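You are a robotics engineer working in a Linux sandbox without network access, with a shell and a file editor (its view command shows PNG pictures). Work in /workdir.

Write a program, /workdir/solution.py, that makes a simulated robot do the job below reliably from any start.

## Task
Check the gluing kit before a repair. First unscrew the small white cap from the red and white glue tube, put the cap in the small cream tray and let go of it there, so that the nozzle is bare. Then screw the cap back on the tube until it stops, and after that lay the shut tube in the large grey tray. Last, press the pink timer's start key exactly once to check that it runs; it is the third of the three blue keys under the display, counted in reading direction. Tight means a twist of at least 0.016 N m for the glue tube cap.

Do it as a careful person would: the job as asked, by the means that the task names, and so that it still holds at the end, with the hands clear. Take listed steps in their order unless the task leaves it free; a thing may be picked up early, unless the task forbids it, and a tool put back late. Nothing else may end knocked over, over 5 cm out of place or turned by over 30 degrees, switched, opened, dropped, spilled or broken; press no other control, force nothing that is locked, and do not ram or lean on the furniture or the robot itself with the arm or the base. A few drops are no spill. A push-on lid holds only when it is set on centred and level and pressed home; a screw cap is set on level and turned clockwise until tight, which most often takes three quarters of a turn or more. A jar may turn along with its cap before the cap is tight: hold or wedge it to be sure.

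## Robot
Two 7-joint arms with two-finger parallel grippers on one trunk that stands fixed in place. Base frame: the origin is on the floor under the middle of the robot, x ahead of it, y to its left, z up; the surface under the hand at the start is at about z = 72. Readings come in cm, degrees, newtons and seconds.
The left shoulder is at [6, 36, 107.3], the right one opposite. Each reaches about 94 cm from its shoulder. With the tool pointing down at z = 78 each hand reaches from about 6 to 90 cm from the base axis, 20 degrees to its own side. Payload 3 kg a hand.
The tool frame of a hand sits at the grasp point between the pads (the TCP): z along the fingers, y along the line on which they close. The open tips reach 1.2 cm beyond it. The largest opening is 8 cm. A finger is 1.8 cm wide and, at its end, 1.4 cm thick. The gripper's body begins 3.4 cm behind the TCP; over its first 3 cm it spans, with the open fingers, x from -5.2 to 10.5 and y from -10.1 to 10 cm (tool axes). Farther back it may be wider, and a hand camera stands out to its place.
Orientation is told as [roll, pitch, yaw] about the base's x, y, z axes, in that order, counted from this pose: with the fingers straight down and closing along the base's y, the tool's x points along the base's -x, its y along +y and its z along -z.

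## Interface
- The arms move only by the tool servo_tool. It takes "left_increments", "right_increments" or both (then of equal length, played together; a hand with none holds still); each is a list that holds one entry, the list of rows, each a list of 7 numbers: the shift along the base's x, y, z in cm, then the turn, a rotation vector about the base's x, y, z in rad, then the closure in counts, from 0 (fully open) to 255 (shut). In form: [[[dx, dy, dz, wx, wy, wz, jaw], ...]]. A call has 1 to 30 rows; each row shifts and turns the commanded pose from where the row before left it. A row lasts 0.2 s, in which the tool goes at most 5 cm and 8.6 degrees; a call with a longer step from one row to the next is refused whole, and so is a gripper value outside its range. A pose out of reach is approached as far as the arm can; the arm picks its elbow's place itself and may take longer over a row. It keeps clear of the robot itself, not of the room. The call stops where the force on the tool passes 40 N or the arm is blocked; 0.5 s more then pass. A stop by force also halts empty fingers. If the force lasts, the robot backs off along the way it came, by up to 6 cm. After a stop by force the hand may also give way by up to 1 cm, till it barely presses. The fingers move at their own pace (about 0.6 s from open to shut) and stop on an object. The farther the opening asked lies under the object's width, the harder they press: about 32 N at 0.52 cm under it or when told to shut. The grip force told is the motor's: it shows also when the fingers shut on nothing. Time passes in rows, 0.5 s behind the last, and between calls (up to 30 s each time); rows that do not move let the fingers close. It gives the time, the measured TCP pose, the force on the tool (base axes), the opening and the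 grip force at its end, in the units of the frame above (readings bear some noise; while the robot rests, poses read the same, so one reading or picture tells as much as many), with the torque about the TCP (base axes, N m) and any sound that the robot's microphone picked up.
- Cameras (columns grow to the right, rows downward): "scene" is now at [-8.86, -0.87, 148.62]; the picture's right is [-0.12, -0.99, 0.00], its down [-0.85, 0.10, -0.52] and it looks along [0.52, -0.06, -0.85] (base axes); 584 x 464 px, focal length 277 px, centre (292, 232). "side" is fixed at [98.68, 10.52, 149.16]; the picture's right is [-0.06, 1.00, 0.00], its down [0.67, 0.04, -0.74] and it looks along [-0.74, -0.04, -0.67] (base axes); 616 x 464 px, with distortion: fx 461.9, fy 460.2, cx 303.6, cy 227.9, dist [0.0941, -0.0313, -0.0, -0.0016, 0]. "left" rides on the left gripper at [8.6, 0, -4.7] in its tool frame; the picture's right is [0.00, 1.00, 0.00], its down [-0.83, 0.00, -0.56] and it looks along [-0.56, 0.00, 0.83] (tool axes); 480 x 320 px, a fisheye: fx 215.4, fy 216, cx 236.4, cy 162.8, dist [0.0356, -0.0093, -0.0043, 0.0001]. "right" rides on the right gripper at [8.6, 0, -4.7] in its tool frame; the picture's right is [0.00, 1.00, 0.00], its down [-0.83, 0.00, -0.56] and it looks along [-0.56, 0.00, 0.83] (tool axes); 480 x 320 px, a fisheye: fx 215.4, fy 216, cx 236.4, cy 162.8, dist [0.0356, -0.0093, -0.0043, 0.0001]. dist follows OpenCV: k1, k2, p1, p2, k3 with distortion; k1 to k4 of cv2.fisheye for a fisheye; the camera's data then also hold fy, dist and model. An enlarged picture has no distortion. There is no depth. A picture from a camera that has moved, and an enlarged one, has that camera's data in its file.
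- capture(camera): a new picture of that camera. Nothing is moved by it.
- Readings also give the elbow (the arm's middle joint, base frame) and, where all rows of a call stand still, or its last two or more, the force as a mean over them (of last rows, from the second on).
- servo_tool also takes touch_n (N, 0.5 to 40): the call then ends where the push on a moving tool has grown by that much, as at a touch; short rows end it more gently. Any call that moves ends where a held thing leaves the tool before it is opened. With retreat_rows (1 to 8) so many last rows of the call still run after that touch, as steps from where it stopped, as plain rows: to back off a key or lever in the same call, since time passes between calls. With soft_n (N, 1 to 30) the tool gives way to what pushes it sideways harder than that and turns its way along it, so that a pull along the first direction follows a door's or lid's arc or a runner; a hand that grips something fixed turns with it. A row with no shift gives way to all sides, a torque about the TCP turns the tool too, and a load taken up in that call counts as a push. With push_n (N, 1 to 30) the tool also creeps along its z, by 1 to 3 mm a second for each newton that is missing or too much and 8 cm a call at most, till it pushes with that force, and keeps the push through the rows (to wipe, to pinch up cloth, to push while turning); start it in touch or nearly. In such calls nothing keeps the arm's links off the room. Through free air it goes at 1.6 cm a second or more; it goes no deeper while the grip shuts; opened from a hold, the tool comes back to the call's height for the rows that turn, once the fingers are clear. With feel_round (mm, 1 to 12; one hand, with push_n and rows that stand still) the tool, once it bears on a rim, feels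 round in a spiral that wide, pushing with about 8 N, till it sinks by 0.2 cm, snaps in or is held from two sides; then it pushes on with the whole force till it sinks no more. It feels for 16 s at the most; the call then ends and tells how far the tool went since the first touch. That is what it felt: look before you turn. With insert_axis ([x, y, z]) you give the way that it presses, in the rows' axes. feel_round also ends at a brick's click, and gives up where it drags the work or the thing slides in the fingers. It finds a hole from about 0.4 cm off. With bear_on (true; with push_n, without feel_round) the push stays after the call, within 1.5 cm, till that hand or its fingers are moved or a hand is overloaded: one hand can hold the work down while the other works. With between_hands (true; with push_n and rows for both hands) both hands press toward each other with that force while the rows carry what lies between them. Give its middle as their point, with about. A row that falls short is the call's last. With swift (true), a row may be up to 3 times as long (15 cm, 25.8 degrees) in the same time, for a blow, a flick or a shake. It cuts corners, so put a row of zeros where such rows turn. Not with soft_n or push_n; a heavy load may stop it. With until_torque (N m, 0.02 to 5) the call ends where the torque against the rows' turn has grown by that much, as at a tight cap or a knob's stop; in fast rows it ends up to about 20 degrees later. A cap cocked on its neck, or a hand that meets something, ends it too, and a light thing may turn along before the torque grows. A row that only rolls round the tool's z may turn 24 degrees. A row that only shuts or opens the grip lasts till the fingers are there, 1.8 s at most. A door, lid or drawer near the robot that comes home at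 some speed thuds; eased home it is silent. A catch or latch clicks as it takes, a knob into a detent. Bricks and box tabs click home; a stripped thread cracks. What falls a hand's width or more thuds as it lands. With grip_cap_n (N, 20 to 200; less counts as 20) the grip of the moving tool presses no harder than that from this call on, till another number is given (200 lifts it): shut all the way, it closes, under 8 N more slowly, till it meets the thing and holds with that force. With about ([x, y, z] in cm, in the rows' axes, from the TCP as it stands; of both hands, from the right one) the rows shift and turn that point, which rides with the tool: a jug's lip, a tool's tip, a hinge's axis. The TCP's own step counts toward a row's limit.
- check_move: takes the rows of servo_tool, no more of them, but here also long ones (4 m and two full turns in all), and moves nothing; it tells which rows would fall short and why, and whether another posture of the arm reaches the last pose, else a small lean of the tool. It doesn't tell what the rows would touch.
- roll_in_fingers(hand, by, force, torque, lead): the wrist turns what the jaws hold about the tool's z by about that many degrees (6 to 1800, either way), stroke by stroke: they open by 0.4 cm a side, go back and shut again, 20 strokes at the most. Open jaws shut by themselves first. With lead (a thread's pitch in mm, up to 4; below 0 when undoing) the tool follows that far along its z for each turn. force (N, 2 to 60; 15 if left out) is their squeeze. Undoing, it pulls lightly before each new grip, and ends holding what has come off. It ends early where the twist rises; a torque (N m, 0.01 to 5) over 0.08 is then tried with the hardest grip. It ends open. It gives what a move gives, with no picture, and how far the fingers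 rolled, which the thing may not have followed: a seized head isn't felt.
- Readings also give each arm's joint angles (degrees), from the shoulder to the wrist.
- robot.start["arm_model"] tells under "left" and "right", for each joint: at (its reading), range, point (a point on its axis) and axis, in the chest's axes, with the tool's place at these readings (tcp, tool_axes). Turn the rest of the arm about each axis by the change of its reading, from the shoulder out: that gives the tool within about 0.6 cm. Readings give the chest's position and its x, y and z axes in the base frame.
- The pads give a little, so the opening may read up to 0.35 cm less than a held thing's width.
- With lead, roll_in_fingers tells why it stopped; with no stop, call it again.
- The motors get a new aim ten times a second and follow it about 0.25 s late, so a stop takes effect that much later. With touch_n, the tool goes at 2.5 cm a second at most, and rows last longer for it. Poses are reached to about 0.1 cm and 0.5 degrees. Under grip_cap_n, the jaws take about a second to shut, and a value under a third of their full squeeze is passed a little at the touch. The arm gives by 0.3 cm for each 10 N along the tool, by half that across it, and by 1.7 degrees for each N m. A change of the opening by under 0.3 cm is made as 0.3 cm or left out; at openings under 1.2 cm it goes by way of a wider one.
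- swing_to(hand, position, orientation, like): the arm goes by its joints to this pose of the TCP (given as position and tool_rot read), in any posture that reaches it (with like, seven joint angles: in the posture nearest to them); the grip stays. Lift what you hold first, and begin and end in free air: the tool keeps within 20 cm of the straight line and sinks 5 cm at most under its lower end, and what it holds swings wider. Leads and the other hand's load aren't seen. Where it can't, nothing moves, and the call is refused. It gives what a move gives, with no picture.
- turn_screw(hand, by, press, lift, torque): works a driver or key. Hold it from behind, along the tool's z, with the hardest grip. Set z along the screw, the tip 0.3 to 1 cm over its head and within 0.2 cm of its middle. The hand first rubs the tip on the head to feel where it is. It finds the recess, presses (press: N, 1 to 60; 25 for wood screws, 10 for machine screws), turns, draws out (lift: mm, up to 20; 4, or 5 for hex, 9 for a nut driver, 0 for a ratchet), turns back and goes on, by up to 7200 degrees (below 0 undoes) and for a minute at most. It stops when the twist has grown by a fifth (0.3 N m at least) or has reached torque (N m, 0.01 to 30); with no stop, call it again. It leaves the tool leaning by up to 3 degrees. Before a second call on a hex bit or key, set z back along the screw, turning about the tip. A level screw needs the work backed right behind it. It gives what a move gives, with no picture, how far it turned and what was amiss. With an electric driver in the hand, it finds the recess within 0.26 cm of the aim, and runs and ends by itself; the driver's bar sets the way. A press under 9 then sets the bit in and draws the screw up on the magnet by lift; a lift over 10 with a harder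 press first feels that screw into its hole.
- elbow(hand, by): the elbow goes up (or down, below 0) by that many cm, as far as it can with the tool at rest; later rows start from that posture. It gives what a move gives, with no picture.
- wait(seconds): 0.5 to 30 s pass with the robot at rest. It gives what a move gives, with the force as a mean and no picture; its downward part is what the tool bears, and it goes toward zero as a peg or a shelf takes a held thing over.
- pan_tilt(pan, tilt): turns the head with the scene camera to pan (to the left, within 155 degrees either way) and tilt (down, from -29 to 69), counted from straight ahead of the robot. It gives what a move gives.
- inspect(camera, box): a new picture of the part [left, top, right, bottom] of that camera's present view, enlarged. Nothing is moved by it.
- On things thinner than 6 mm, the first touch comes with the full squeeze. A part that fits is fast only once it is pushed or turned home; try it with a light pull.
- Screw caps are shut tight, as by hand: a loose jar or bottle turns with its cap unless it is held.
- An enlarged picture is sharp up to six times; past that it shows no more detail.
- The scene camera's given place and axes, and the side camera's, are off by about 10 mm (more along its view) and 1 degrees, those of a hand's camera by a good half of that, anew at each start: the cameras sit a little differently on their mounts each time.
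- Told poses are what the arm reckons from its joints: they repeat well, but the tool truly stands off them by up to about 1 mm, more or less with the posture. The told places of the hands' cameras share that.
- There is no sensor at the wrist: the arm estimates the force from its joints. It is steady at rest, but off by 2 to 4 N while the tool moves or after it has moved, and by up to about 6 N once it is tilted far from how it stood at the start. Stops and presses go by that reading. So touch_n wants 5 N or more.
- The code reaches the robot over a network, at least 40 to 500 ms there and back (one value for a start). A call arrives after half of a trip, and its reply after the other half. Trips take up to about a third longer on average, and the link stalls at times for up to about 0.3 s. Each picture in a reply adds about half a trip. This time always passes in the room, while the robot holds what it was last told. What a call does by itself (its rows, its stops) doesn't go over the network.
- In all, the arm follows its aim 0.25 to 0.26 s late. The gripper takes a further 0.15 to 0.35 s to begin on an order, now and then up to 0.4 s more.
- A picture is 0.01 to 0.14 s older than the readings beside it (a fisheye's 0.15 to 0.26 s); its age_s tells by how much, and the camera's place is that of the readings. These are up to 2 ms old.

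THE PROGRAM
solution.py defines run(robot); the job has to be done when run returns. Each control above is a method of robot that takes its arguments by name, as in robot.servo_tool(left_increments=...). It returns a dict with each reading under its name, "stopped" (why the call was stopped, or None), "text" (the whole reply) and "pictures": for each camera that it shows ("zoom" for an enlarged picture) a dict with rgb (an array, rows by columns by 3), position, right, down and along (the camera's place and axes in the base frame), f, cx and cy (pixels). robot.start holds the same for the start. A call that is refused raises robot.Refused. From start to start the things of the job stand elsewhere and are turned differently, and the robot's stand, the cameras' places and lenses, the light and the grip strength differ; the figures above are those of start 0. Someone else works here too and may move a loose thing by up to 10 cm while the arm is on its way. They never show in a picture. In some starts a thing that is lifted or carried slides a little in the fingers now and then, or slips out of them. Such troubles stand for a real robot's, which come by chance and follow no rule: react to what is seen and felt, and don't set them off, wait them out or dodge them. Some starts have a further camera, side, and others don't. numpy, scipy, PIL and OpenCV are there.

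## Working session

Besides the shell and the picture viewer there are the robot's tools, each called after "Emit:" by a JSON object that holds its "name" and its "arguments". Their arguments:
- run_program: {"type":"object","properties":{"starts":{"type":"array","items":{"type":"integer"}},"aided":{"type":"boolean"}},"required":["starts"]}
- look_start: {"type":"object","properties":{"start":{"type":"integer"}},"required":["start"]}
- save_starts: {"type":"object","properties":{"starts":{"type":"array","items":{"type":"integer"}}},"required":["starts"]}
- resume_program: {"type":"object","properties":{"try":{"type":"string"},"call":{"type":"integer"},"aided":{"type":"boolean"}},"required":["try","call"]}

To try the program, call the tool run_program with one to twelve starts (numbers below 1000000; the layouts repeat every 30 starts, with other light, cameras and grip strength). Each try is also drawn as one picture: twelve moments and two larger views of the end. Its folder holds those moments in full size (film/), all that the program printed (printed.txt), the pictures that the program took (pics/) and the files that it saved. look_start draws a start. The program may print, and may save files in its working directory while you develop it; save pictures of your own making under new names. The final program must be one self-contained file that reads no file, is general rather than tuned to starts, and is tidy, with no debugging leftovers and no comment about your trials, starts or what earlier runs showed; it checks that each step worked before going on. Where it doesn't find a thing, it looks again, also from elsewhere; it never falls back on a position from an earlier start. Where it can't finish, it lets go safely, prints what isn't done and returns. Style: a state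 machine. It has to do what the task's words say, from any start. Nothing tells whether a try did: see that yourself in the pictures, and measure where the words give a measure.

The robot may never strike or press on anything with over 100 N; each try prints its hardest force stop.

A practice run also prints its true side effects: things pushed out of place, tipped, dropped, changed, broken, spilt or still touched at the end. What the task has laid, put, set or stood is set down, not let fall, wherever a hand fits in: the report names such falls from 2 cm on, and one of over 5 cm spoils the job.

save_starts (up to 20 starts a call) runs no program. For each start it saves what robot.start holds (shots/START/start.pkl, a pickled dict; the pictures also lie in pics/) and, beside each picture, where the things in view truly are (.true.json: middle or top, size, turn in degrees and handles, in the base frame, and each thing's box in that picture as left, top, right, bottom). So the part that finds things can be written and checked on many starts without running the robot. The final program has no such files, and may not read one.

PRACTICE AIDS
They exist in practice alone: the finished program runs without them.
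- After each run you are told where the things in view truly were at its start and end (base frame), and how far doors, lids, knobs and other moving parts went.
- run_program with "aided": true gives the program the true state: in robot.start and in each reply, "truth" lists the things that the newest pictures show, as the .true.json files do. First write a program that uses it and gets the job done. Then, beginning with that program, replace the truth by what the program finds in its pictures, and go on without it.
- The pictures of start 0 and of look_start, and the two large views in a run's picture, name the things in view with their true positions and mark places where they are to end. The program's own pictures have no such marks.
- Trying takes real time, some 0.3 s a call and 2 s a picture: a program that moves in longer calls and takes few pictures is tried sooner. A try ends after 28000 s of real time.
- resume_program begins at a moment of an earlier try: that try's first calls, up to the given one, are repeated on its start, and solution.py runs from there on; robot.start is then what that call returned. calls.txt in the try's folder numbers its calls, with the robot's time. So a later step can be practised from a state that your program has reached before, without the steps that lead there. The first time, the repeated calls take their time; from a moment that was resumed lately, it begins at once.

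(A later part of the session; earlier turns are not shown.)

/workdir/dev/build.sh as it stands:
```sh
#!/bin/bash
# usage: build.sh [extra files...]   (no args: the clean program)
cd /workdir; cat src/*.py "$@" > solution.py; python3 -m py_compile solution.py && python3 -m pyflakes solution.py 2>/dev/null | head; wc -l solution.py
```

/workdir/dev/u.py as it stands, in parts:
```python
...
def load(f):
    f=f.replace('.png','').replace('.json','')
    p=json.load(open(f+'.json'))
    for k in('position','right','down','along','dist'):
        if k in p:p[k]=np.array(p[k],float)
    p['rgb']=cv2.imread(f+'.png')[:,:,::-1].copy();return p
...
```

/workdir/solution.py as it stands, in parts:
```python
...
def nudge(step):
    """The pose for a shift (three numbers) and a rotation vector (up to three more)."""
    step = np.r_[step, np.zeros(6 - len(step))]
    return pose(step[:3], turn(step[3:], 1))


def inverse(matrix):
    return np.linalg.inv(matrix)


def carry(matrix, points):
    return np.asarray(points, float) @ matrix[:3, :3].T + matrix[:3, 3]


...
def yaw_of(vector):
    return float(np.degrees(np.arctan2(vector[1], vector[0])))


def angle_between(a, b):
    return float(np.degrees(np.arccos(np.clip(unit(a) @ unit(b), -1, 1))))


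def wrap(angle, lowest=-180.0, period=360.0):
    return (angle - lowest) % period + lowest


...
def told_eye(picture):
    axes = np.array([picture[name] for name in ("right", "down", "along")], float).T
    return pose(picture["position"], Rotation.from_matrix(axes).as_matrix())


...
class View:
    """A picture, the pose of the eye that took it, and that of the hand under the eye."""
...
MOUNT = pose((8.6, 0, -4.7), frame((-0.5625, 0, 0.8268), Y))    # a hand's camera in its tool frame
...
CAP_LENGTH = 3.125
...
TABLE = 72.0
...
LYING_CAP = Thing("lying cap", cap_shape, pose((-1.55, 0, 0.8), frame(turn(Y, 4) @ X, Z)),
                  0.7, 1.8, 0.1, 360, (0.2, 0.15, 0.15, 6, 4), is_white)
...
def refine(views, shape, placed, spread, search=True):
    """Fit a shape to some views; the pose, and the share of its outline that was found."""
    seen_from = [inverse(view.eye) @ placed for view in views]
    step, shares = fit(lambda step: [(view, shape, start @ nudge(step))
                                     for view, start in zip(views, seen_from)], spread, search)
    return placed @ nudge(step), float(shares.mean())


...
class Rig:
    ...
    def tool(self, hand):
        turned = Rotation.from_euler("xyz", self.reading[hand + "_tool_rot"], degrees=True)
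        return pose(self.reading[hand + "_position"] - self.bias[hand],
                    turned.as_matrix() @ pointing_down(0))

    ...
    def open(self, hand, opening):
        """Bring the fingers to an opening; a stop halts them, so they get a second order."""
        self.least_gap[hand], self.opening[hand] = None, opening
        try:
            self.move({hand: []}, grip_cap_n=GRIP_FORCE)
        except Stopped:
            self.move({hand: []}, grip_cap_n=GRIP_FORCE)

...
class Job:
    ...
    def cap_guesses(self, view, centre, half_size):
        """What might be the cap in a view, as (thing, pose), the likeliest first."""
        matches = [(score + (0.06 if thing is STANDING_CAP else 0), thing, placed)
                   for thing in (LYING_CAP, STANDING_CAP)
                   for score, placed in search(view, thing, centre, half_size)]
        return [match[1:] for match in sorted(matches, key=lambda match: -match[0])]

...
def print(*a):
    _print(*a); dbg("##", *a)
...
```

```bash
cd /workdir; cat dev/rv.py; cat dev/hooks.py | head -90; ls runs/045_start106 | head; ls runs/045_start106/pics | tail -5
```

```text
# usage: rv.py RUN fit|pic n n n ...  -> v/r.png
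import sys,pickle,cv2,numpy as np
sys.path.insert(0,'/workdir/dev')
def load(run):
    REC,OVER=pickle.load(open(f'/workdir/runs/{run}/rec.pkl','rb'))
    P={}
    for name,k,o in REC:
        for p in (o.get('pictures') or {}).values():
            if 'n' in p: P[p['n']]=p
    return REC,OVER,P
def tile(ims,cols,size):
    out=[]
    for im in ims:
        s=size/max(im.shape[:2]);im=cv2.resize(im,None,fx=s,fy=s,interpolation=cv2.INTER_AREA if s<1 else cv2.INTER_CUBIC)
        c=np.zeros((size,size,3),np.uint8);c[:im.shape[0],:im.shape[1]]=im[:size,:size];out.append(c)
    while len(out)%cols: out.append(np.zeros((size,size,3),np.uint8))
    return np.vstack([np.hstack(out[i:i+cols]) for i in range(0,len(out),cols)])
if __name__=='__main__':
    ims=[];run=None;mode='pic'
    for a in sys.argv[1:]:
        if '_start' in a: REC,OVER,P=load(a);run=a;continue
        if a in('fit','pic'): mode=a;continue
        n=int(a)
        if mode=='pic':
            im=P[n]['rgb'][:,:,::-1].copy();cv2.putText(im,f'{run[-8:]} p{n}',(4,16),0,.55,(0,255,255),2);ims.append(im)
        else:
            who,sh,items=OVER[n];d={}
            for k,uv in items:
                im=d.setdefault(k,P[k]['rgb'][:,:,::-1].copy())
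                for u,v in uv:
                    if abs(u)<5e3 and abs(v)<5e3: cv2.circle(im,(int(u*16),int(v*16)),22,(0,255,0),-1,cv2.LINE_AA,4)
            for k,im in d.items(): cv2.putText(im,f'f{n} p{k} {who[:14]}',(4,16),0,.55,(0,255,255),2);ims.append(im)
    cols=min(len(ims),3 if len(ims)<=6 else 4);size=640 if len(ims)<=2 else 500 if cols==3 else 380
    cv2.imwrite('/workdir/v/r.png',tile(ims,cols,size))


# ======== development hooks ========
import pickle, sys, traceback, time
np.set_printoptions(precision=2, suppress=True, linewidth=200)
REC = []; DBG = []; KNOWN = {}
def dbg(*a): DBG.append(" ".join(str(x) for x in a))
_fit = fit
OVER = []
def fit(scene, spread, search=True):
    v, sh = _fit(scene, spread, search)
    f = sys._getframe(1); who = f.f_code.co_name + "<" + f.f_back.f_code.co_name
    items = []
    for view, shape, placed in scene(v):
        rows = shape(inverse(placed)[:3, 3]); items.append((view.lens.get("n", -1), pixels(view.lens, carry(placed, rows[:, :3])).astype(np.float32)))
    OVER.append((who, sh, items))
    dbg("   fit", len(OVER) - 1, who, "pics", sorted({n for n, _ in items}), "v", v, "sh", sh)
    return v, sh
class Spy:
    def __init__(s, robot):
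        s.r = robot; s.start = robot.start; s.Refused = robot.Refused; s.n = 0; s.pics = 0
        REC.append(("start", {}, robot.start))
    def __getattr__(s, name):
        def call(**k):
            o = getattr(s.r, name)(**k); s.n += 1
            for p in (o.get("pictures") or {}).values(): p["n"] = s.pics; s.pics += 1
            REC.append((name, k, o))
            f = sys._getframe(1); names = []
            while f and len(names) < 7:
                names.append(f.f_code.co_name); f = f.f_back
            who = "<".join([n for n in names if n not in ("call", "move", "run", "<module>", "drop", "_faulty")][:2])
            if "left_position" in o:
                g = lambda h, n: np.array(o.get(h + "_mean " + n, o[h + "_" + n]))
                hs = "".join(h[0].upper() for h in HANDS if h + "_increments" in k)
                dbg(s.n, "%.1f" % o["clock"], who, hs, "L", np.array(o["left_position"]), "y%.0f" % o["left_tool_rot"][2], "j%.0f" % o["left_joint angles"][6], "g", o["left_finger_gap"], "F", g("left", "force").round(1), "| R", np.array(o["right_position"]).round(1), "j%.0f" % o["right_joint angles"][6], "g", o["right_finger_gap"], "F", g("right", "force").round(1), "Mz", o["right_moment"][2], o["stopped"] or "", {a: b for a, b in o.items() if not a.startswith(("left_", "right_", "chest", "head", "stopped")) and a not in ("text", "clock", "pictures", "truth") and "joints allow" not in a} or "")
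            else:
                t = {x["name"]: x for x in o.get("truth") or [] if "centre" in x}
                dbg(s.n, "pic", s.pics - 1, k["camera"], who, *[f"{n[-4:]} {t[n]['centre']} t{t[n].get('tilt')} y{t[n].get('yaw')}" for n in ("glue tube", "glue tube cap") if n in t])
            return o
        return call
_print = print
def print(*a):
    _print(*a); dbg("##", *a)
def prepare(job): pass
RESUME = None
STATES = {}
_next = Job.next_state
def _snap(self):
    import copy
    d = {k: v for k, v in self.__dict__.items() if k != "rig"}; d["cap"] = self.cap.name; d["where"] = dict(self.where)
    if "cap" in d["where"]: d["where"]["cap"] = (d["where"]["cap"][0].name, d["where"]["cap"][1])
    r = {k: v for k, v in self.rig.__dict__.items() if k != "robot"}
    STATES[self.rig.robot.n] = copy.deepcopy((d, r)); st = _next(self); dbg("STATE", st.name, "call", self.rig.robot.n)
    return st
Job.next_state = _snap
def restore(spy, run, call):
    d, r = pickle.load(open(f"/workdir/runs/{run}/states.pkl", "rb"))[call]
    job = Job.__new__(Job); job.__dict__.update(d); job.rig = Rig.__new__(Rig); job.rig.__dict__.update(r); job.rig.robot = spy; spy.n = call; job.rig.__dict__.setdefault('clicks', 0)
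    job.cap = Cap[d["cap"]]
    if "cap" in job.where: job.where["cap"] = ({t.name: t for t in (STANDING_CAP, LYING_CAP)}[job.where["cap"][0]], job.where["cap"][1])
    return job
def run(robot):
    try:
        job = restore(Spy(robot), *RESUME) if RESUME else Job(Spy(robot)); prepare(job); job.run()
    except Exception:
        print(traceback.format_exc()[-900:])
    finally:
        open("dbg.txt", "w").write("\n".join(DBG) + "\n")
        pickle.dump((REC, OVER), open("rec.pkl", "wb")); pickle.dump(STATES, open("states.pkl", "wb"))
calls.txt
dbg.txt
film
film.png
pics
printed.txt
rec.pkl
solution.py
states.pkl
731_zoom.png
733_zoom.json
733_zoom.png
734_left.json
734_left.png
```

```bash
cd /workdir; ls -la runs/045_start106/rec.pkl; python3 dev/rv.py 045_start106 fit 204 206 231 233
```

```text
-rw-r--r-- 1 agent agent 124888595 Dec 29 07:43 runs/045_start106/rec.pkl
```

View /workdir/v/r.png

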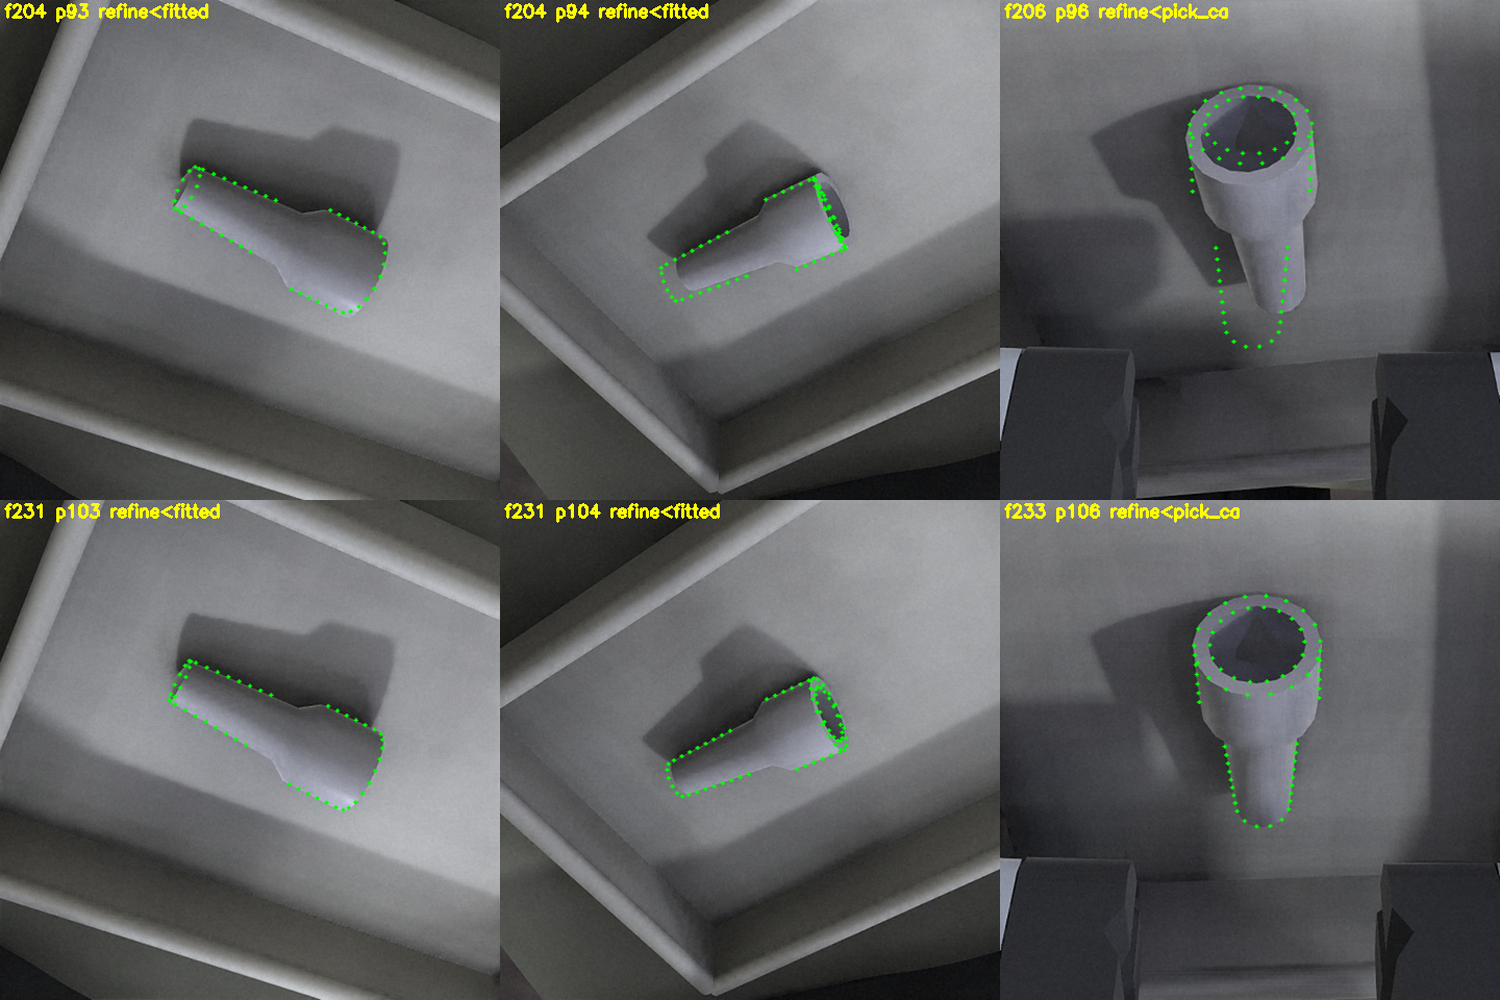

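```bash
cd /workdir; awk '/## 6 ->/{f=1} f' runs/045_start106/dbg.txt | grep -v '   fit' | awk '$1>464 || /^##/' | cut -c1-200 | sed 's/| R .*Mz//' | awk 'NR<=90'
```

```text
## 6 -> UPRIGHT visits 2 43 s
##   placed tray [46.8, 0.0] -165 cap [ 1.6 -0.2] axis 178 tilt 97
##      the cap is no longer where it was tray [46.8, 0.0] -165 cap [ 1.6 -0.2] axis 178 tilt 97
##      the move was stopped: stopped in row 7 ( tray [46.8, 0.0] -165 cap [ 1.6 -0.2] axis 178 tilt 97
465 pic 109 left look<view_cap tube [47.5, -28.6, 86.8] t1 y167.0  cap [45.2, -0.2, 72.8] t97 y-77.0
466 566.4 spin<view_cap L L [ 37.77 -10.59  80.48] y-50 j37 g 2.64 F [-0.5 -1.2 -0.4]  -0.55  {'stops so far': '3, the hardest at 40 N'}
467 pic 110 left look<view_cap tube [47.5, -28.6, 86.8] t1 y167.0  cap [45.2, -0.2, 72.8] t97 y-77.0
468 569.2 go<find_cap L L [45.44  0.07 84.02] y10 j74 g 2.64 F [ 0.3 -1.  -2.1]  -0.56  {'stops so far': '3, the hardest at 40 N'}
469 570.2 go<view_cap L L [45.41  0.07 80.5 ] y10 j77 g 2.64 F [ 0.  -0.5 -1.3]  -0.59  {'stops so far': '3, the hardest at 40 N'}
470 pic 111 left look<view_cap tube [47.5, -28.6, 86.8] t1 y167.0  cap [45.2, -0.2, 72.8] t97 y-77.0
471 571.7 spin<view_cap L L [45.47  0.15 80.5 ] y-50 j24 g 2.64 F [ 0.6 -0.1  0.2]  -0.49  {'stops so far': '3, the hardest at 40 N'}
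472 pic 112 left look<view_cap tube [47.5, -28.6, 86.8] t1 y167.0  cap [45.2, -0.2, 72.8] t97 y-77.0
473 573.4 go<view_cap L L [42.91  3.18 80.55] y-50 j25 g 2.64 F [-0.1 -0.3 -1.2]  -0.33  {'stops so far': '3, the hardest at 40 N'}
474 pic 113 left look<view_cap tube [47.5, -28.6, 86.8] t1 y167.0  cap [45.2, -0.2, 72.8] t97 y-77.0
475 575.1 spin<view_cap L L [42.93  3.17 80.5 ] y-110 j-29 g 2.64 F [-0.7 -0.2 -0.3]  -0.39  {'stops so far': '3, the hardest at 40 N'}
476 pic 114 left look<view_cap tube [47.5, -28.6, 86.8] t1 y167.0  cap [45.2, -0.2, 72.8] t97 y-77.0
477 pic 115 left look<look_for tube [47.5, -28.6, 86.8] t1 y167.0  cap [45.2, -0.2, 72.8] t97 y-77.0
478 578.0 pick_cap_up<fetch_cap L L [45.55 -0.16 76.43] y-78 j2 g 3.74 F [-1.  -0.7  0.1]  -0.54  {'stops so far': '3, the hardest at 40 N'}
479 pic 116 left look<pick_cap_up tube [47.5, -28.6, 86.8] t1 y167.0  cap [45.2, -0.2, 72.8] t97 y-77.0
480 580.2 go<pick_cap_up L L [45.57 -0.19 74.12] y-78 j4 g 3.74 F [-0.7 -0.1  0.8]  -0.52 stopped in row 7 (left hand): the force on the tool 
481 581.2 go<pick_cap_up  L [45.54 -0.09 74.13] y-78 j4 g 3.74 F [-0.5 -0.2  0.9]  -0.53  {'stops so far': '3, the hardest at 40 N'}
482 582.0 shift<pick_cap_up L L [45.54 -0.12 74.29] y-78 j4 g 3.74 F [-0.5 -0.3  0.8]  -0.52  {'stops so far': '3, the hardest at 40 N'}
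483 584.0 open<grasp L L [45.6  -0.16 74.47] y-78 j4 g 1.03 F [0.1 0.1 3. ]  -0.5  {'stops so far': '3, the hardest at 40 N'}
484 585.6 open<pick_cap_up L L [45.58 -0.17 74.47] y-78 j3 g 3.72 F [-0.6 -0.6  0.7]  -0.5  {'stops so far': '3, the hardest at 40 N'}
485 587.0 shift<rise L L [45.54 -0.11 76.73] y-78 j2 g 3.72 F [ 0.1  1.1 -0.4]  -0.48  {'stops so far': '3, the hardest at 40 N'}
486 588.1 open<drag L L [45.54 -0.13 76.74] y-78 j2 g 5.74 F [-0.2  0.9 -0.2]  -0.49  {'stops so far': '3, the hardest at 40 N'}
487 588.9 go<drag L L [49.87  0.93 76.83] y-75 j-2 g 5.74 F [-0.5 -0.4  0.1]  -0.5  {'stops so far': '3, the hardest at 40 N'}
488 590.9 drag<drag_cap_clear L L [49.89  0.96 74.79] y-75 j-5 g 5.74 F [ 0.8 -0.3  1.1]  -0.54  {'stops so far': '3, the hardest at 40 N'}
489 592.0 shift<lower_until_borne L L [49.9   0.96 74.62] y-75 j-5 g 5.74 F [ 0.6 -0.6  1.2]  -0.56  {'stops so far': '3, the hardest at 40 N'
490 593.2 shift<lower_until_borne L L [49.92  0.95 74.5 ] y-75 j-5 g 5.72 F [ 1.  -0.6  1.6]  -0.55  {'stops so far': '3, the hardest at 40 N'
491 594.4 shift<lower_until_borne L L [49.95  0.98 74.36] y-75 j-5 g 5.74 F [ 0.6 -0.3  1.6]  -0.53  {'stops so far': '3, the hardest at 40 N'
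492 595.5 shift<lower_until_borne L L [49.97  0.98 74.32] y-75 j-6 g 5.74 F [0.2 0.6 5.7]  -0.55  {'stops so far': '3, the hardest at 40 N'}
493 596.8 shift<drag L L [50.09  0.98 74.36] y-75 j-6 g 5.34 F [0.9 1.  6.6]  -0.54  {'stops so far': '3, the hardest at 40 N'}
494 598.1 shift<drag L L [50.27  1.07 74.19] y-75 j-6 g 4.92 F [ 0.4 -1.1  0.4]  -0.56  {'stops so far': '3, the hardest at 40 N'}
495 599.3 shift<drag L L [50.46  1.1  74.21] y-75 j-6 g 4.52 F [ 0.3 -1.6 -0.2]  -0.56  {'stops so far': '3, the hardest at 40 N'}
496 600.6 shift<drag L L [50.67  1.1  74.19] y-75 j-6 g 4.12 F [-0.1 -1.6 -0.2]  -0.57  {'stops so far': '3, the hardest at 40 N'}
497 601.9 shift<drag L L [50.86  1.19 74.17] y-75 j-6 g 3.72 F [-0.4 -1.7 -1. ]  -0.57  {'stops so far': '3, the hardest at 40 N'}
498 602.8 shift<drag L L [50.82  1.19 78.22] y-75 j-8 g 3.72 F [ 0.5 -0.7 -0.4]  -0.52  {'stops so far': '3, the hardest at 40 N'}
499 604.0 go<view_cap L L [47.    0.24 80.46] y-75 j-0 g 2.62 F [ 0.4 -0.6 -0.7]  -0.48  {'stops so far': '3, the hardest at 40 N'}
500 pic 117 left look<view_cap tube [47.5, -28.6, 86.8] t1 y167.0  cap [43.9, -3.0, 72.8] t97 y100.0
501 605.5 spin<view_cap L L [46.98  0.21 80.53] y-135 j-55 g 2.62 F [ 0.5 -0.5 -0.2]  -0.6  {'stops so far': '3, the hardest at 40 N'}
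502 pic 118 left look<view_cap tube [47.5, -28.6, 86.8] t1 y167.0  cap [43.9, -3.0, 72.8] t97 y100.0
503 pic 119 left look<look_for tube [47.5, -28.6, 86.8] t1 y167.0  cap [43.9, -3.0, 72.8] t97 y100.0
504 pic 120 left _truth<_exp tube [47.5, -28.6, 86.8] t1 y167.0  cap [43.9, -3.0, 72.8] t97 y100.0
##      the fingers could not get round the cap  tray [46.4, 0.0] -165 cap [3.2 2.3] axis -5 tilt 97
505 608.3 open<drag L L [46.97  0.21 80.52] y-135 j-55 g 6.54 F [ 0.5 -0.4 -0.2]  -0.59  {'stops so far': '3, the hardest at 40 N'}
506 610.1 go<drag L L [44.42  1.4  76.83] y-180 j-93 g 6.54 F [-0.5 -0.1 -0.7]  -0.6  {'stops so far': '3, the hardest at 40 N'}
507 612.1 drag<drag_cap_clear L L [44.38  1.43 74.8 ] y-180 j-92 g 6.54 F [-0.1 -1.1  0.1]  -0.65  {'stops so far': '3, the hardest at 40 N'}
508 613.2 shift<lower_until_borne L L [44.4   1.42 74.72] y-180 j-92 g 6.54 F [-0.3 -1.   0.2]  -0.65  {'stops so far': '3, the hardest at 40 
509 614.4 shift<lower_until_borne L L [44.39  1.43 74.55] y-180 j-92 g 6.54 F [ 0.2 -0.8  0. ]  -0.63  {'stops so far': '3, the hardest at 40 
510 615.6 shift<lower_until_borne L L [44.42  1.42 74.38] y-180 j-92 g 6.54 F [ 0.6 -0.7  0.4]  -0.67  {'stops so far': '3, the hardest at 40 
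511 616.7 shift<lower_until_borne L L [44.42  1.42 74.36] y-180 j-92 g 6.54 F [ 0.4 -0.5  2. ]  -0.67  {'stops so far': '3, the hardest at 40 
512 617.9 shift<lower_until_borne L L [44.41  1.42 74.29] y-180 j-92 g 6.52 F [-0.6  1.1  6.8]  -0.63  {'stops so far': '3, the hardest at 40 
513 619.2 shift<drag L L [44.4   1.54 74.31] y-180 j-92 g 5.97 F [ 0.3 -3.3  6.1]  -0.67  {'stops so far': '3, the hardest at 40 N'}
514 620.4 shift<drag L L [44.43  1.9  74.42] y180 j-92 g 5.36 F [ 0.  -0.1  8.1]  -0.66  {'stops so far': '3, the hardest at 40 N'}
515 621.8 shift<drag L L [44.46  2.29 74.29] y180 j-92 g 4.77 F [0.7 0.5 5.7]  -0.66  {'stops so far': '3, the hardest at 40 N'}
516 623.1 shift<drag L L [44.44  2.62 74.07] y180 j-92 g 4.07 F [ 0.2 -0.1 -0.7]  -0.66  {'stops so far': '3, the hardest at 40 N'}
517 624.4 shift<drag L L [44.36  2.85 74.07] y180 j-92 g 3.46 F [ 0.1 -0.1 -0.8]  -0.7  {'stops so far': '3, the hardest at 40 N'}
518 625.4 shift<drag L L [44.41  2.91 78.1 ] y-180 j-95 g 3.46 F [ 0.  -1.  -1.1]  -0.69  {'stops so far': '3, the hardest at 40 N'}
519 626.9 go<view_cap L L [44.09 -0.63 80.51] y-180 j-95 g 2.56 F [ 1.  -0.6 -0.7]  -0.56  {'stops so far': '3, the hardest at 40 N'}
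520 pic 121 left look<view_cap tube [47.5, -28.6, 86.8] t1 y167.0  cap [43.7, -2.1, 72.8] t97 y83.0
521 628.4 spin<view_cap L L [44.12 -0.6  80.49] y120 j-153 g 2.56 F [-0.7 -0.4  0.4]  -0.47  {'stops so far': '3, the hardest at 40 N'}
522 pic 122 left look<view_cap tube [47.5, -28.6, 86.8] t1 y167.0  cap [43.7, -2.1, 72.8] t97 y83.0
523 pic 123 left look<look_for tube [47.5, -28.6, 86.8] t1 y167.0  cap [43.7, -2.1, 72.8] t97 y83.0
524 pic 124 left _truth<_exp tube [47.5, -28.6, 86.8] t1 y167.0  cap [43.7, -2.1, 72.8] t97 y83.0
##      the fingers could not get round the cap  tray [46.2, 0.2] -166 cap [3.  1.6] axis -21 tilt 97
525 632.0 open<drag L L [44.12 -0.6  80.49] y120 j-152 g 5.97 F [-0.8 -0.5  0.4]  -0.48  {'stops so far': '3, the hardest at 40 N'}
526 638.7 go<drag L L [44.81  1.38 77.13] y-15 j58 g 5.97 F [-0.1 -0.4  0.1]  -0.54  {'stops so far': '3, the hardest at 40 N'}
527 639.8 go<drag L L [44.86  1.53 76.85] y-0 j72 g 5.97 F [-0.5 -2.2  0.7]  -0.55  {'stops so far': '3, the hardest at 40 N'}
528 641.8 drag<drag_cap_clear L L [44.84  1.53 74.89] y-0 j72 g 5.97 F [ 0.7 -1.6  0.5]  -0.46  {'stops so far': '3, the hardest at 40 N'}
529 643.0 shift<lower_until_borne L L [44.85  1.53 74.75] y-0 j72 g 5.97 F [ 0.7 -1.6  0.3]  -0.45  {'stops so far': '3, the hardest at 40 N'}
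530 644.1 shift<lower_until_borne L L [44.84  1.57 74.58] y-0 j73 g 5.97 F [ 0.4 -1.5  0.3]  -0.45  {'stops so far': '3, the hardest at 40 N'}
531 645.3 shift<lower_until_borne L L [44.88  1.56 74.46] y-0 j73 g 5.97 F [ 0.6 -1.5  1. ]  -0.45  {'stops so far': '3, the hardest at 40 N'}
532 646.5 shift<lower_until_borne L L [44.89  1.55 74.44] y-0 j73 g 5.95 F [-0.2 -0.7  5.1]  -0.47  {'stops so far': '3, the hardest at 40 N'}
533 647.5 shift<drag L L [44.93  1.54 74.41] y-0 j72 g 5.64 F [ 0.3 -1.5  0. ]  -0.52 stopped in row 1 (left hand): the force on the tool pass
534 648.6 shift<drag  L [44.94  1.51 74.45] y-0 j72 g 5.64 F [ 0.3 -1.6  0.1]  -0.53  {'stops so far': '4, the hardest at 40 N'}
535 pic 125 left _truth<_exp tube [47.5, -28.6, 86.8] t1 y167.0  cap [43.5, -2.4, 72.9] t92 y81.0
##      the move was stopped: stopped in row 1 ( tray [46.1, 0.0] -167 cap [3.1 1.8] axis -22 tilt 92
536 650.4 shift<rise L L [44.83  1.57 90.01] y-0 j55 g 2.68 F [-0.1 -1.5 -0.3]  -0.46  {'stops so far': '4, the hardest at 40 N'}
537 651.6 go<find_cap L L [45.77 -1.97 93.07] y12 j70 g 2.68 F [ 1.   0.2 -0.4]  -0.5  {'stops so far': '4, the hardest at 40 N'}
538 pic 126 left look<find_cap tube [47.5, -28.6, 86.8] t1 y167.0  cap [43.5, -2.4, 72.8] t97 y81.0
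539 653.7 go<find_cap L L [55.46 -8.66 83.93] y10 j73 g 2.68 F [-0.4 -0.9 -0.1]  -0.55  {'stops so far': '4, the hardest at 40 N'}
540 654.6 go<view_cap L L [55.38 -8.62 80.53] y10 j74 g 2.68 F [ 0.3 -1.  -0.7]  -0.57  {'stops so far': '4, the hardest at 40 N'}
541 pic 127 left look<view_cap tube [47.5, -28.6, 86.8] t1 y167.0  cap [43.5, -2.4, 72.8] t97 y81.0
542 656.2 spin<view_cap L L [55.46 -8.64 80.57] y-50 j19 g 2.68 F [ 0.5 -0.8 -0.2]  -0.6  {'stops so far': '4, the hardest at 40 N'}
543 pic 128 left look<view_cap tube [47.5, -28.6, 86.8] t1 y167.0  cap [43.5, -2.4, 72.8] t97 y81.0
544 659.3 go<find_cap L L [42.28 -2.11 84.01] y10 j82 g 2.68 F [-0.7  0.1 -0.8]  -0.61  {'stops so far': '4, the hardest at 40 N'}
545 660.3 go<view_cap L L [42.31 -2.15 80.54] y10 j84 g 2.68 F [-1.1  0.   0.2]  -0.76  {'stops so far': '4, the hardest at 40 N'}
546 pic 129 left look<view_cap tube [47.5, -28.6, 86.8] t1 y167.0  cap [43.5, -2.4, 72.8] t97 y81.0
547 661.8 spin<view_cap L L [42.31 -2.12 80.56] y-50 j31 g 2.68 F [0.3 0.7 0.4]  -0.82  {'stops so far': '4, the hardest at 40 N'}
```

```bash
cd /workdir; ls -la runs/*/rec.pkl | awk '{print $5, $9}' | tail -40; cat dev/capset.py dev/t_exam.py; cat dev/exp_wall.py; cat dev/ed.py
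```

```text
27731170 runs/019_start30/rec.pkl
27692109 runs/019_start33/rec.pkl
27701011 runs/019_start41/rec.pkl
30567509 runs/019_start56/rec.pkl
2130161 runs/020_start56/rec.pkl
2102037 runs/021_start56/rec.pkl
30544347 runs/022_start61/rec.pkl
31952054 runs/022_start62/rec.pkl
29931487 runs/022_start64/rec.pkl
24185405 runs/022_start65/rec.pkl
34262151 runs/022_start66/rec.pkl
25578377 runs/022_start67/rec.pkl
31956330 runs/023_start69/rec.pkl
30061027 runs/023_start70/rec.pkl
29278743 runs/023_start94/rec.pkl
25454883 runs/023_start95/rec.pkl
26964438 runs/024_start63/rec.pkl
36252269 runs/024_start65/rec.pkl
37052902 runs/024_start68/rec.pkl
32895244 runs/024_start95/rec.pkl
26998767 runs/026_start106/rec.pkl
5450603 runs/027_start106/rec.pkl
5465150 runs/028_start106/rec.pkl
34790477 runs/029_start106/rec.pkl
26965144 runs/034_start5306/rec.pkl
30534101 runs/038_start206/rec.pkl
6930685 runs/038_start215/rec.pkl
38870570 runs/038_start236/rec.pkl
124888595 runs/045_start106/rec.pkl
# collects views of a lying/standing loose cap with truth
import sys,pickle,glob,re; sys.path.insert(0,'/workdir')
from solution import *
out=[]
for d in sorted(glob.glob('/workdir/runs/0[234]*')):
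    try: REC,_=pickle.load(open(d+'/rec.pkl','rb'))
    except Exception: continue
    who={}
    for l in open(d+'/dbg.txt'):
        w=l.split()
        if len(w)>4 and w[1]=='pic': who[int(w[2])]=w[4]
    try: S=pickle.load(open(d+'/states.pkl','rb'))
    except Exception: continue
    if not S: S=pickle.load(open('/workdir/runs/026_start106/states.pkl','rb'))
    mount=S[max(S)][1]['mount']['left']; seen=set()
    for name,k,o in REC[1:]:
        if name!='inspect' or k['camera']!='left' or not o.get('truth'): continue
        p=o['pictures']['zoom']; w=who.get(p.get('n'),'')
        if w not in('look<find_cap','look<view_cap'): continue
        t={x['name']:x for x in o['truth'] if 'centre' in x}
        c=t.get('glue tube cap')
        if not c or c['centre'][2]>75 or c['centre'][2]<70 or 'screw tray' not in t: continue
        out.append(dict(run=d[14:17],n=p['n'],who=w[5:],pic=p,mount=mount,cap=c,tray=t['screw tray'],grey=t.get('scrap tray')))
    del REC
print(Counter((o['run'],o['who']) for o in out)); pickle.dump(out,open('/workdir/dev/capset.pkl','wb'))
import sys,pickle,time; sys.path.insert(0,'/workdir')
from solution import *
D=[o for o in pickle.load(open('/workdir/dev/capset.pkl','rb')) if o['who']=='view_cap']; part=int(sys.argv[1]); res=Counter(); i=0; pairs=[]
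while i+1<len(D):
    a,b=D[i],D[i+1]
    if b['n']==a['n']+1 and np.linalg.norm((told_eye(a['pic'])@inverse(MOUNT)-told_eye(b['pic'])@inverse(MOUNT))[:3,3])<0.5: pairs.append((a,b)); i+=2
    else: i+=1
for a,b in pairs[part::2]:
    views=[View(o['pic'],told_eye(o['pic'])@inverse(MOUNT)@o['mount'],told_eye(o['pic'])@inverse(MOUNT)) for o in(a,b)]
    spot=np.r_[views[0].tool[:2,3],TABLE]; c=np.array(a['cap']['centre']); d=np.linalg.norm((c-spot)[:2])
    job=Job.__new__(Job); job.where={}; best=[]
    def fitted(thing, placed):
        placed, share = refine(views, cap_shape, placed, thing.spread); return share, thing, placed
    guesses = [some for view in views for some in job.cap_guesses(view, spot, 3.5)[:3]]
    guesses += [(thing, placed @ nudge((0, 0, CAP_LENGTH, 180))) for thing, placed in guesses if thing is LYING_CAP]
    share,thing,placed=max([fitted(*g) for g in guesses],key=lambda s:s[0],default=(0,None,np.eye(4)))
    right=np.linalg.norm(carry(placed,1.56*Z)[:2]-c[:2])<0.7 and (thing is LYING_CAP)==(a['cap']['tilt']>45) and (thing is not LYING_CAP or abs(wrap(yaw_of(placed[:3,2])-a['cap']['yaw']-90,-90,180))<20)
    k=('near' if d<1.2 else 'off' if d<3.2 else 'away','right' if right else 'wrong','sure' if share>.55 else 'again' if share>.34 else 'no'); res[k]+=1
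    if d<3.2 and (not right or share<.34) or (not right and share>.45): print(f"{a['run']}/{a['n']} d{d:.1f} s{share:.2f} e{np.linalg.norm(carry(placed,1.56*Z)[:2]-c[:2]):.1f};",end=' ')
print(); print(sorted(res.items()))


def _truth(rig):
    o = rig.call("capture", camera=LEFT)
    t = {x["name"]: x for x in o.get("truth") or [] if "centre" in x}
    if "glue tube cap" not in t or "screw tray" not in t: return "?"
    c, tr = t["glue tube cap"], t["screw tray"]
    rel = (turn(Z, -tr["yaw"]) @ (np.array(c["centre"]) - tr["centre"]))[:2].round(1)
    return f"tray {tr['centre'][:2]} {tr['yaw']:.0f} cap {rel} axis {wrap(c['yaw'] + 90 - tr['yaw']):.0f} tilt {c.get('tilt')}"
def _exp(self):
    rig = self.rig; rng = np.random.default_rng(SEED); self.cap_stowed = True; self.cap_laid_anew = False
    for trial in range(TRIALS):
        n = 0; t0 = rig.reading["clock"]; self.drags = 0
        while self.cap in (Cap.LOOSE, Cap.AWKWARD) and n < 7:
            n += 1
            try: (self.fetch_cap if self.cap is Cap.LOOSE else self.stow_cap)()
            except Setback as s:
                print("    ", str(s)[:40], _truth(rig)); self.note(s)
                if "not to be seen" in str(s): n += 2
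        print(trial, "->", self.cap.name, "visits", n, "%.0f s" % (rig.reading["clock"] - t0))
        if self.cap in (Cap.LOOSE, Cap.AWKWARD) or trial == TRIALS - 1: break
        tray = self.where[CREAM_TRAY.name]; spot, yaw = CREAM_TRAY.spot(tray)
        try:
            if self.cap is Cap.UPRIGHT:
                y = easy_yaw(LEFT, spot, yaw, 180)
                rig.go(LEFT, spot + 6 * Z, y); rig.go(LEFT, spot + 3.3 * Z, y, 35); rig.open(LEFT, 2.6); rig.shift(LEFT, 4 * Z); rig.go(LEFT, spot + 8 * Z, y)
                self.cap, self.cap_spot = Cap.LOOSE, spot.copy()
            else:
                while True:
                    a = rng.uniform(0, 360) if rng.random() < 0.35 else 90 * rng.integers(4) + rng.uniform(-5, 5)
                    y = easy_yaw(LEFT, spot, yaw + a)
                    if abs(y - easiest_yaw(LEFT, spot)) < 140: break
                tool = pose((0, 0, 0), pointing_down(y)); cap = inverse(pose(axes=tray[:3, :3])) @ tool @ self.cap_in_hand
                pts = carry(cap, [(s * u, s * v, z) for r, z in ((.67, 0), (.67, 1), (.34, 3.1)) for s in (r, -r) for u, v in ((1, 0), (0, 1))])
                sg = rng.choice([-1, 1], 2); g = rng.choice([0.15, 0.15, 0.15, 1.0, 2.2], 2)
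                off = sg * (np.array([5, 3.5]) - (pts[:, :2] * sg).max(axis=0) - g)
                p = carry(tray, np.r_[off, 0]); p[2] = TABLE
                rig.go(LEFT, p + 7 * Z, y); rig.go(LEFT, p + 3.15 * Z, y, step=1, touch_n=8); rig.open(LEFT, rig.gap(LEFT) + 0.5); rig.shift(LEFT, 4 * Z)
                self.cap, self.cap_spot = Cap.LOOSE, p
            print("  placed", _truth(rig))
        except Setback as s: print("  setup:", s); self.note(s)
Job.run = _exp
class F:
    def __init__(s,p): s.p='/workdir/'+p; s.s=open(s.p).read()
    def rep(s,a,b):
        assert s.s.count(a)==1,(s.s.count(a),a); s.s=s.s.replace(a,b)
    def between(s,a,b,new):
        i=s.s.index(a); j=s.s.index(b,i); s.s=s.s[:i]+new+s.s[j:]
    def save(s): open(s.p,'w').write(s.s)
```

```bash
cd /workdir; cp -r src dev/src_before_floor; dev/build.sh; python3 dev/capset.py
cat > dev/t_exam2.py <<'E'
import sys,pickle,time; sys.path.insert(0,'/workdir')
from solution import *
D=[o for o in pickle.load(open('/workdir/dev/capset.pkl','rb')) if o['who']=='view_cap']; part=int(sys.argv[1]); i=0; pairs=[]
while i+1<len(D):
    a,b=D[i],D[i+1]
    if b['n']==a['n']+1 and np.linalg.norm((told_eye(a['pic'])@inverse(MOUNT)-told_eye(b['pic'])@inverse(MOUNT))[:3,3])<0.5: pairs.append((a,b)); i+=2
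    else: i+=1
for a,b in pairs[part::2]:
    views=[View(o['pic'],told_eye(o['pic'])@inverse(MOUNT)@o['mount'],told_eye(o['pic'])@inverse(MOUNT)) for o in(a,b)]
    spot=np.r_[views[0].tool[:2,3],TABLE]; c=np.array(a['cap']['centre']); d=np.linalg.norm((c-spot)[:2])
    job=Job.__new__(Job); job.where={}
    def fitted(thing, placed):
        placed, share = refine(views, cap_shape, placed, thing.spread); return share, thing, placed
    guesses = [some for view in views for some in job.cap_guesses(view, spot, 3.5)[:3]]
    guesses += [(thing, placed @ nudge((0, 0, CAP_LENGTH, 180))) for thing, placed in guesses if thing is LYING_CAP]
    best=max([fitted(*g) for g in guesses],key=lambda s:s[0],default=(0,None,np.eye(4)))
    if best[1] is None: continue
    def show(b):
        share,thing,placed=b
        return f"{thing.name[0]} s{share:.2f} e{np.linalg.norm(carry(placed,1.56*Z)[:2]-c[:2]):.2f} a{wrap(yaw_of(placed[:3,2])-a['cap']['yaw']-90,-90,180):4.0f} t{angle_between(placed[:3,2],Z):3.0f}"
    r1=fitted(*best[1:]); r2=fitted(*r1[1:])
    if a['cap']['tilt']>45: print(f"{a['run']}/{a['n']} d{d:.1f} T{a['cap']['tilt']}",show(best),'|',show(r1),'|',show(r2))
E
(python3 dev/t_exam2.py 0 > /tmp/e0 & python3 dev/t_exam2.py 1 > /tmp/e1; wait); cat /tmp/e0 /tmp/e1 | sort -V
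```

```text
1870 solution.py
Counter({('045', 'view_cap'): 106, ('038', 'view_cap'): 24, ('022', 'view_cap'): 22, ('045', 'find_cap'): 18, ('024', 'view_cap'): 14, ('023', 'view_cap'): 12, ('038', 'find_cap'): 6, ('022', 'find_cap'): 2, ('023', 'find_cap'): 2, ('024', 'find_cap'): 2, ('026', 'view_cap'): 2, ('034', 'view_cap'): 2})
023/15 d0.3 T97 l s0.81 e0.09 a  11 t 97 | l s0.81 e0.09 a  11 t 97 | l s0.81 e0.09 a  11 t 97
023/20 d0.2 T97 l s0.68 e0.15 a  11 t 97 | l s0.68 e0.15 a  11 t 97 | l s0.68 e0.15 a  11 t 97
024/20 d5.4 T97 l s0.19 e4.45 a   2 t 81 | l s0.19 e4.46 a   2 t 80 | l s0.19 e4.46 a   2 t 80
024/22 d0.1 T97 l s0.70 e0.02 a  11 t 97 | l s0.70 e0.02 a  11 t 97 | l s0.70 e0.02 a  11 t 97
024/26 d0.3 T97 l s0.57 e0.07 a  13 t 98 | l s0.57 e0.07 a  13 t 98 | l s0.57 e0.07 a  13 t 98
038/20 d0.3 T97 l s0.60 e0.24 a  11 t 97 | l s0.60 e0.25 a  11 t 97 | l s0.60 e0.25 a  11 t 97
038/24 d7.6 T97 l s0.23 e9.51 a  20 t 92 | l s0.24 e9.55 a  20 t 93 | l s0.24 e9.56 a  20 t 93
038/26 d10.2 T97 l s0.22 e11.88 a -61 t 83 | l s0.24 e11.87 a -60 t 82 | l s0.24 e11.88 a -60 t 81
038/28 d1.0 T97 l s0.81 e0.09 a  12 t 96 | l s0.81 e0.09 a  12 t 96 | l s0.81 e0.09 a  12 t 96
038/32 d12.6 T97 l s0.27 e12.26 a  22 t 92 | l s0.27 e12.24 a  23 t 93 | l s0.27 e12.24 a  23 t 94
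038/34 d1.0 T97 l s0.84 e0.01 a  12 t 97 | l s0.84 e0.01 a  12 t 97 | l s0.84 e0.01 a  12 t 97
038/38 d1.5 T97 l s0.66 e0.16 a  11 t 95 | l s0.66 e0.16 a  11 t 95 | l s0.66 e0.16 a  11 t 95
038/42 d12.5 T97 l s0.26 e12.51 a -60 t 89 | l s0.28 e12.50 a -59 t 89 | l s0.27 e12.49 a -59 t 89
038/44 d0.4 T97 l s0.80 e0.11 a  11 t 96 | l s0.80 e0.11 a  12 t 96 | l s0.80 e0.11 a  12 t 96
038/48 d0.4 T97 l s0.75 e0.19 a  12 t 96 | l s0.73 e0.14 a  12 t 96 | l s0.74 e0.13 a  12 t 96
045/3 d16.5 T97 l s0.16 e14.69 a  75 t 95 | l s0.16 e14.69 a  74 t 94 | l s0.16 e14.69 a  74 t 94
045/5 d0.2 T97 l s0.43 e0.27 a -19 t 83 | l s0.77 e0.19 a -12 t 96 | l s0.78 e0.19 a -12 t 97
045/10 d0.1 T97 l s0.63 e0.08 a -12 t 99 | l s0.63 e0.09 a -11 t 99 | l s0.63 e0.09 a -11 t 99
045/16 d0.6 T97 l s0.72 e0.13 a -12 t 97 | l s0.72 e0.13 a -12 t 98 | l s0.72 e0.13 a -12 t 98
045/21 d0.2 T97 l s0.50 e0.15 a -13 t 96 | l s0.51 e0.17 a -13 t 96 | l s0.51 e0.17 a -13 t 96
045/23 d0.2 T97 l s0.61 e0.18 a -12 t 98 | l s0.61 e0.17 a -12 t 98 | l s0.61 e0.17 a -12 t 98
045/28 d0.4 T97 l s0.65 e0.16 a -12 t 97 | l s0.65 e0.16 a -12 t 97 | l s0.65 e0.16 a -12 t 97
045/31 d1.7 T97 l s0.70 e0.13 a   0 t 97 | l s0.70 e0.13 a   0 t 97 | l s0.70 e0.13 a   0 t 97
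045/38 d0.1 T97 l s0.83 e0.15 a   0 t 97 | l s0.83 e0.15 a   0 t 97 | l s0.83 e0.15 a   0 t 97
045/41 d1.3 T97 l s0.58 e0.05 a  11 t 97 | l s0.57 e0.05 a  11 t 97 | l s0.57 e0.05 a  11 t 97
045/48 d0.3 T97 l s0.52 e0.19 a -12 t 96 | l s0.50 e0.19 a -11 t 97 | l s0.50 e0.17 a -11 t 99
045/50 d0.2 T97 l s0.58 e0.14 a -12 t 97 | l s0.58 e0.15 a -12 t 97 | l s0.59 e0.15 a -12 t 97
045/56 d0.1 T97 l s0.80 e0.09 a -12 t 96 | l s0.80 e0.09 a -12 t 96 | l s0.80 e0.09 a -12 t 96
045/59 d1.4 T97 l s0.60 e0.04 a  11 t 97 | l s0.60 e0.04 a  11 t 97 | l s0.60 e0.04 a  11 t 97
045/63 d0.7 T97 l s0.70 e0.05 a  12 t 97 | l s0.70 e0.05 a  12 t 98 | l s0.70 e0.05 a  12 t 98
045/67 d0.8 T97 l s0.71 e0.06 a  11 t 97 | l s0.72 e0.06 a  11 t 97 | l s0.72 e0.06 a  11 t 97
045/73 d0.7 T97 l s0.68 e0.11 a  12 t 98 | l s0.67 e0.11 a  12 t 98 | l s0.67 e0.11 a  12 t 98
045/79 d0.4 T98 l s0.64 e0.12 a  -1 t 93 | l s0.64 e0.12 a  -1 t 94 | l s0.64 e0.12 a  -1 t 94
045/89 d13.2 T97 s s0.16 e10.78 a -86 t  0 | s s0.16 e10.78 a -61 t  0 | s s0.16 e10.78 a -60 t  0
045/91 d1.0 T97 l s0.42 e0.05 a  -6 t 88 | l s0.71 e0.07 a  -1 t 95 | l s0.71 e0.07 a  -1 t 96
045/93 d0.3 T97 l s0.62 e0.10 a   0 t 96 | l s0.62 e0.10 a   0 t 97 | l s0.62 e0.10 a   0 t 97
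045/99 d14.6 T97 l s0.20 e16.15 a -20 t 86 | l s0.20 e16.15 a -20 t 86 | l s0.20 e16.16 a -20 t 86
045/101 d0.2 T97 l s0.38 e0.07 a  -6 t 88 | l s0.51 e0.11 a  -3 t 91 | l s0.66 e0.11 a  -1 t 95
045/103 d0.1 T97 l s0.73 e0.10 a  -0 t 97 | l s0.73 e0.10 a  -0 t 97 | l s0.73 e0.10 a  -0 t 97
045/109 d12.9 T97 s s0.15 e10.58 a -68 t  4 | s s0.16 e10.57 a -61 t  4 | s s0.15 e10.60 a -49 t  4
045/111 d0.3 T97 l s0.38 e0.05 a  -5 t 88 | l s0.67 e0.12 a  -1 t 95 | l s0.68 e0.12 a  -1 t 96
045/113 d4.0 T97 l s0.63 e0.11 a  -1 t 96 | l s0.63 e0.11 a  -1 t 96 | l s0.63 e0.11 a  -1 t 96
045/117 d4.4 T97 l s0.83 e0.10 a -11 t 97 | l s0.83 e0.10 a -11 t 97 | l s0.83 e0.10 a -11 t 97
045/121 d1.5 T97 l s0.66 e0.10 a   0 t 97 | l s0.67 e0.10 a   0 t 97 | l s0.67 e0.10 a   0 t 97
045/127 d13.4 T97 l s0.15 e13.44 a   5 t 84 | l s0.14 e13.43 a   4 t 83 | l s0.14 e13.45 a   3 t 83
045/129 d1.2 T97 l s0.25 e1.98 a -73 t 96 | l s0.26 e2.00 a -72 t 96 | l s0.26 e2.01 a -71 t 96
045/131 d9.8 T97 l s0.17 e8.73 a -76 t 86 | l s0.17 e8.73 a -76 t 85 | l s0.17 e8.73 a -75 t 84
045/133 d11.1 T97 s s0.19 e12.66 a  28 t  3 | s s0.21 e12.65 a  24 t  4 | s s0.20 e12.64 a  23 t  5
045/135 d7.2 T97 l s0.16 e8.60 a -74 t 86 | l s0.12 e8.68 a -73 t 84 | l s0.17 e8.87 a -72 t 83
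045/137 d7.0 T97 l s0.24 e6.65 a  13 t 83 | l s0.24 e6.68 a  14 t 84 | l s0.23 e6.72 a  14 t 85
045/142 d20.1 T97 l s0.14 e19.67 a -81 t 94 | l s0.14 e19.67 a -82 t 94 | l s0.14 e19.68 a -82 t 94
045/144 d26.9 T97 l s0.13 e28.67 a -66 t 95 | l s0.13 e28.67 a -66 t 95 | l s0.12 e28.67 a -66 t 95
045/147 d13.4 T97 l s0.11 e11.46 a -79 t 86 | l s0.12 e11.46 a -79 t 86 | l s0.11 e11.45 a -79 t 85
045/149 d28.3 T97 s s0.22 e31.56 a  73 t  4 | s s0.23 e31.55 a  65 t  4 | s s0.22 e31.55 a  60 t  4
045/151 d33.5 T97 l s0.14 e38.10 a  15 t 91 | l s0.11 e38.19 a  18 t 89 | l s0.11 e38.19 a  18 t 89
045/154 d14.8 T97 l s0.32 e16.34 a  74 t 94 | l s0.33 e16.34 a  73 t 94 | l s0.33 e16.35 a  73 t 93
045/156 d16.5 T97 l s0.26 e14.25 a -85 t 95 | l s0.26 e14.26 a -85 t 96 | l s0.27 e14.27 a -85 t 96
045/158 d7.9 T97 l s0.26 e5.92 a  24 t 88 | l s0.26 e5.93 a  25 t 89 | l s0.27 e5.94 a  25 t 89
045/161 d24.6 T97 s s0.12 e27.28 a  21 t  2 | s s0.13 e27.29 a  18 t  3 | s s0.14 e27.29 a  14 t  3
045/163 d22.0 T97 s s0.18 e25.36 a  33 t  4 | s s0.18 e25.37 a  29 t  4 | s s0.18 e25.37 a  29 t  4
045/165 d7.2 T97 l s0.16 e6.08 a -76 t 87 | l s0.16 e6.07 a -76 t 87 | l s0.16 e6.07 a -76 t 87
045/168 d9.3 T97 l s0.23 e9.05 a -76 t 88 | l s0.27 e9.12 a -76 t 89 | l s0.27 e9.12 a -76 t 89
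045/170 d33.9 T97 l s0.26 e36.75 a -85 t 97 | l s0.24 e36.75 a -85 t 98 | l s0.21 e36.76 a -85 t 99
045/172 d7.3 T97 l s0.29 e8.57 a  29 t 94 | l s0.30 e8.56 a  29 t 94 | l s0.30 e8.56 a  29 t 94
045/175 d29.5 T97 l s0.30 e33.39 a  32 t 86 | l s0.31 e33.37 a  32 t 87 | l s0.32 e33.36 a  32 t 87
045/177 d30.0 T97 l s0.14 e34.56 a -85 t 83 | l s0.14 e34.58 a -85 t 83 | l s0.14 e34.59 a -85 t 83
045/179 d26.6 T97 l s0.21 e31.27 a -75 t 84 | l s0.26 e31.38 a -79 t 84 | l s0.26 e31.39 a -80 t 85
```

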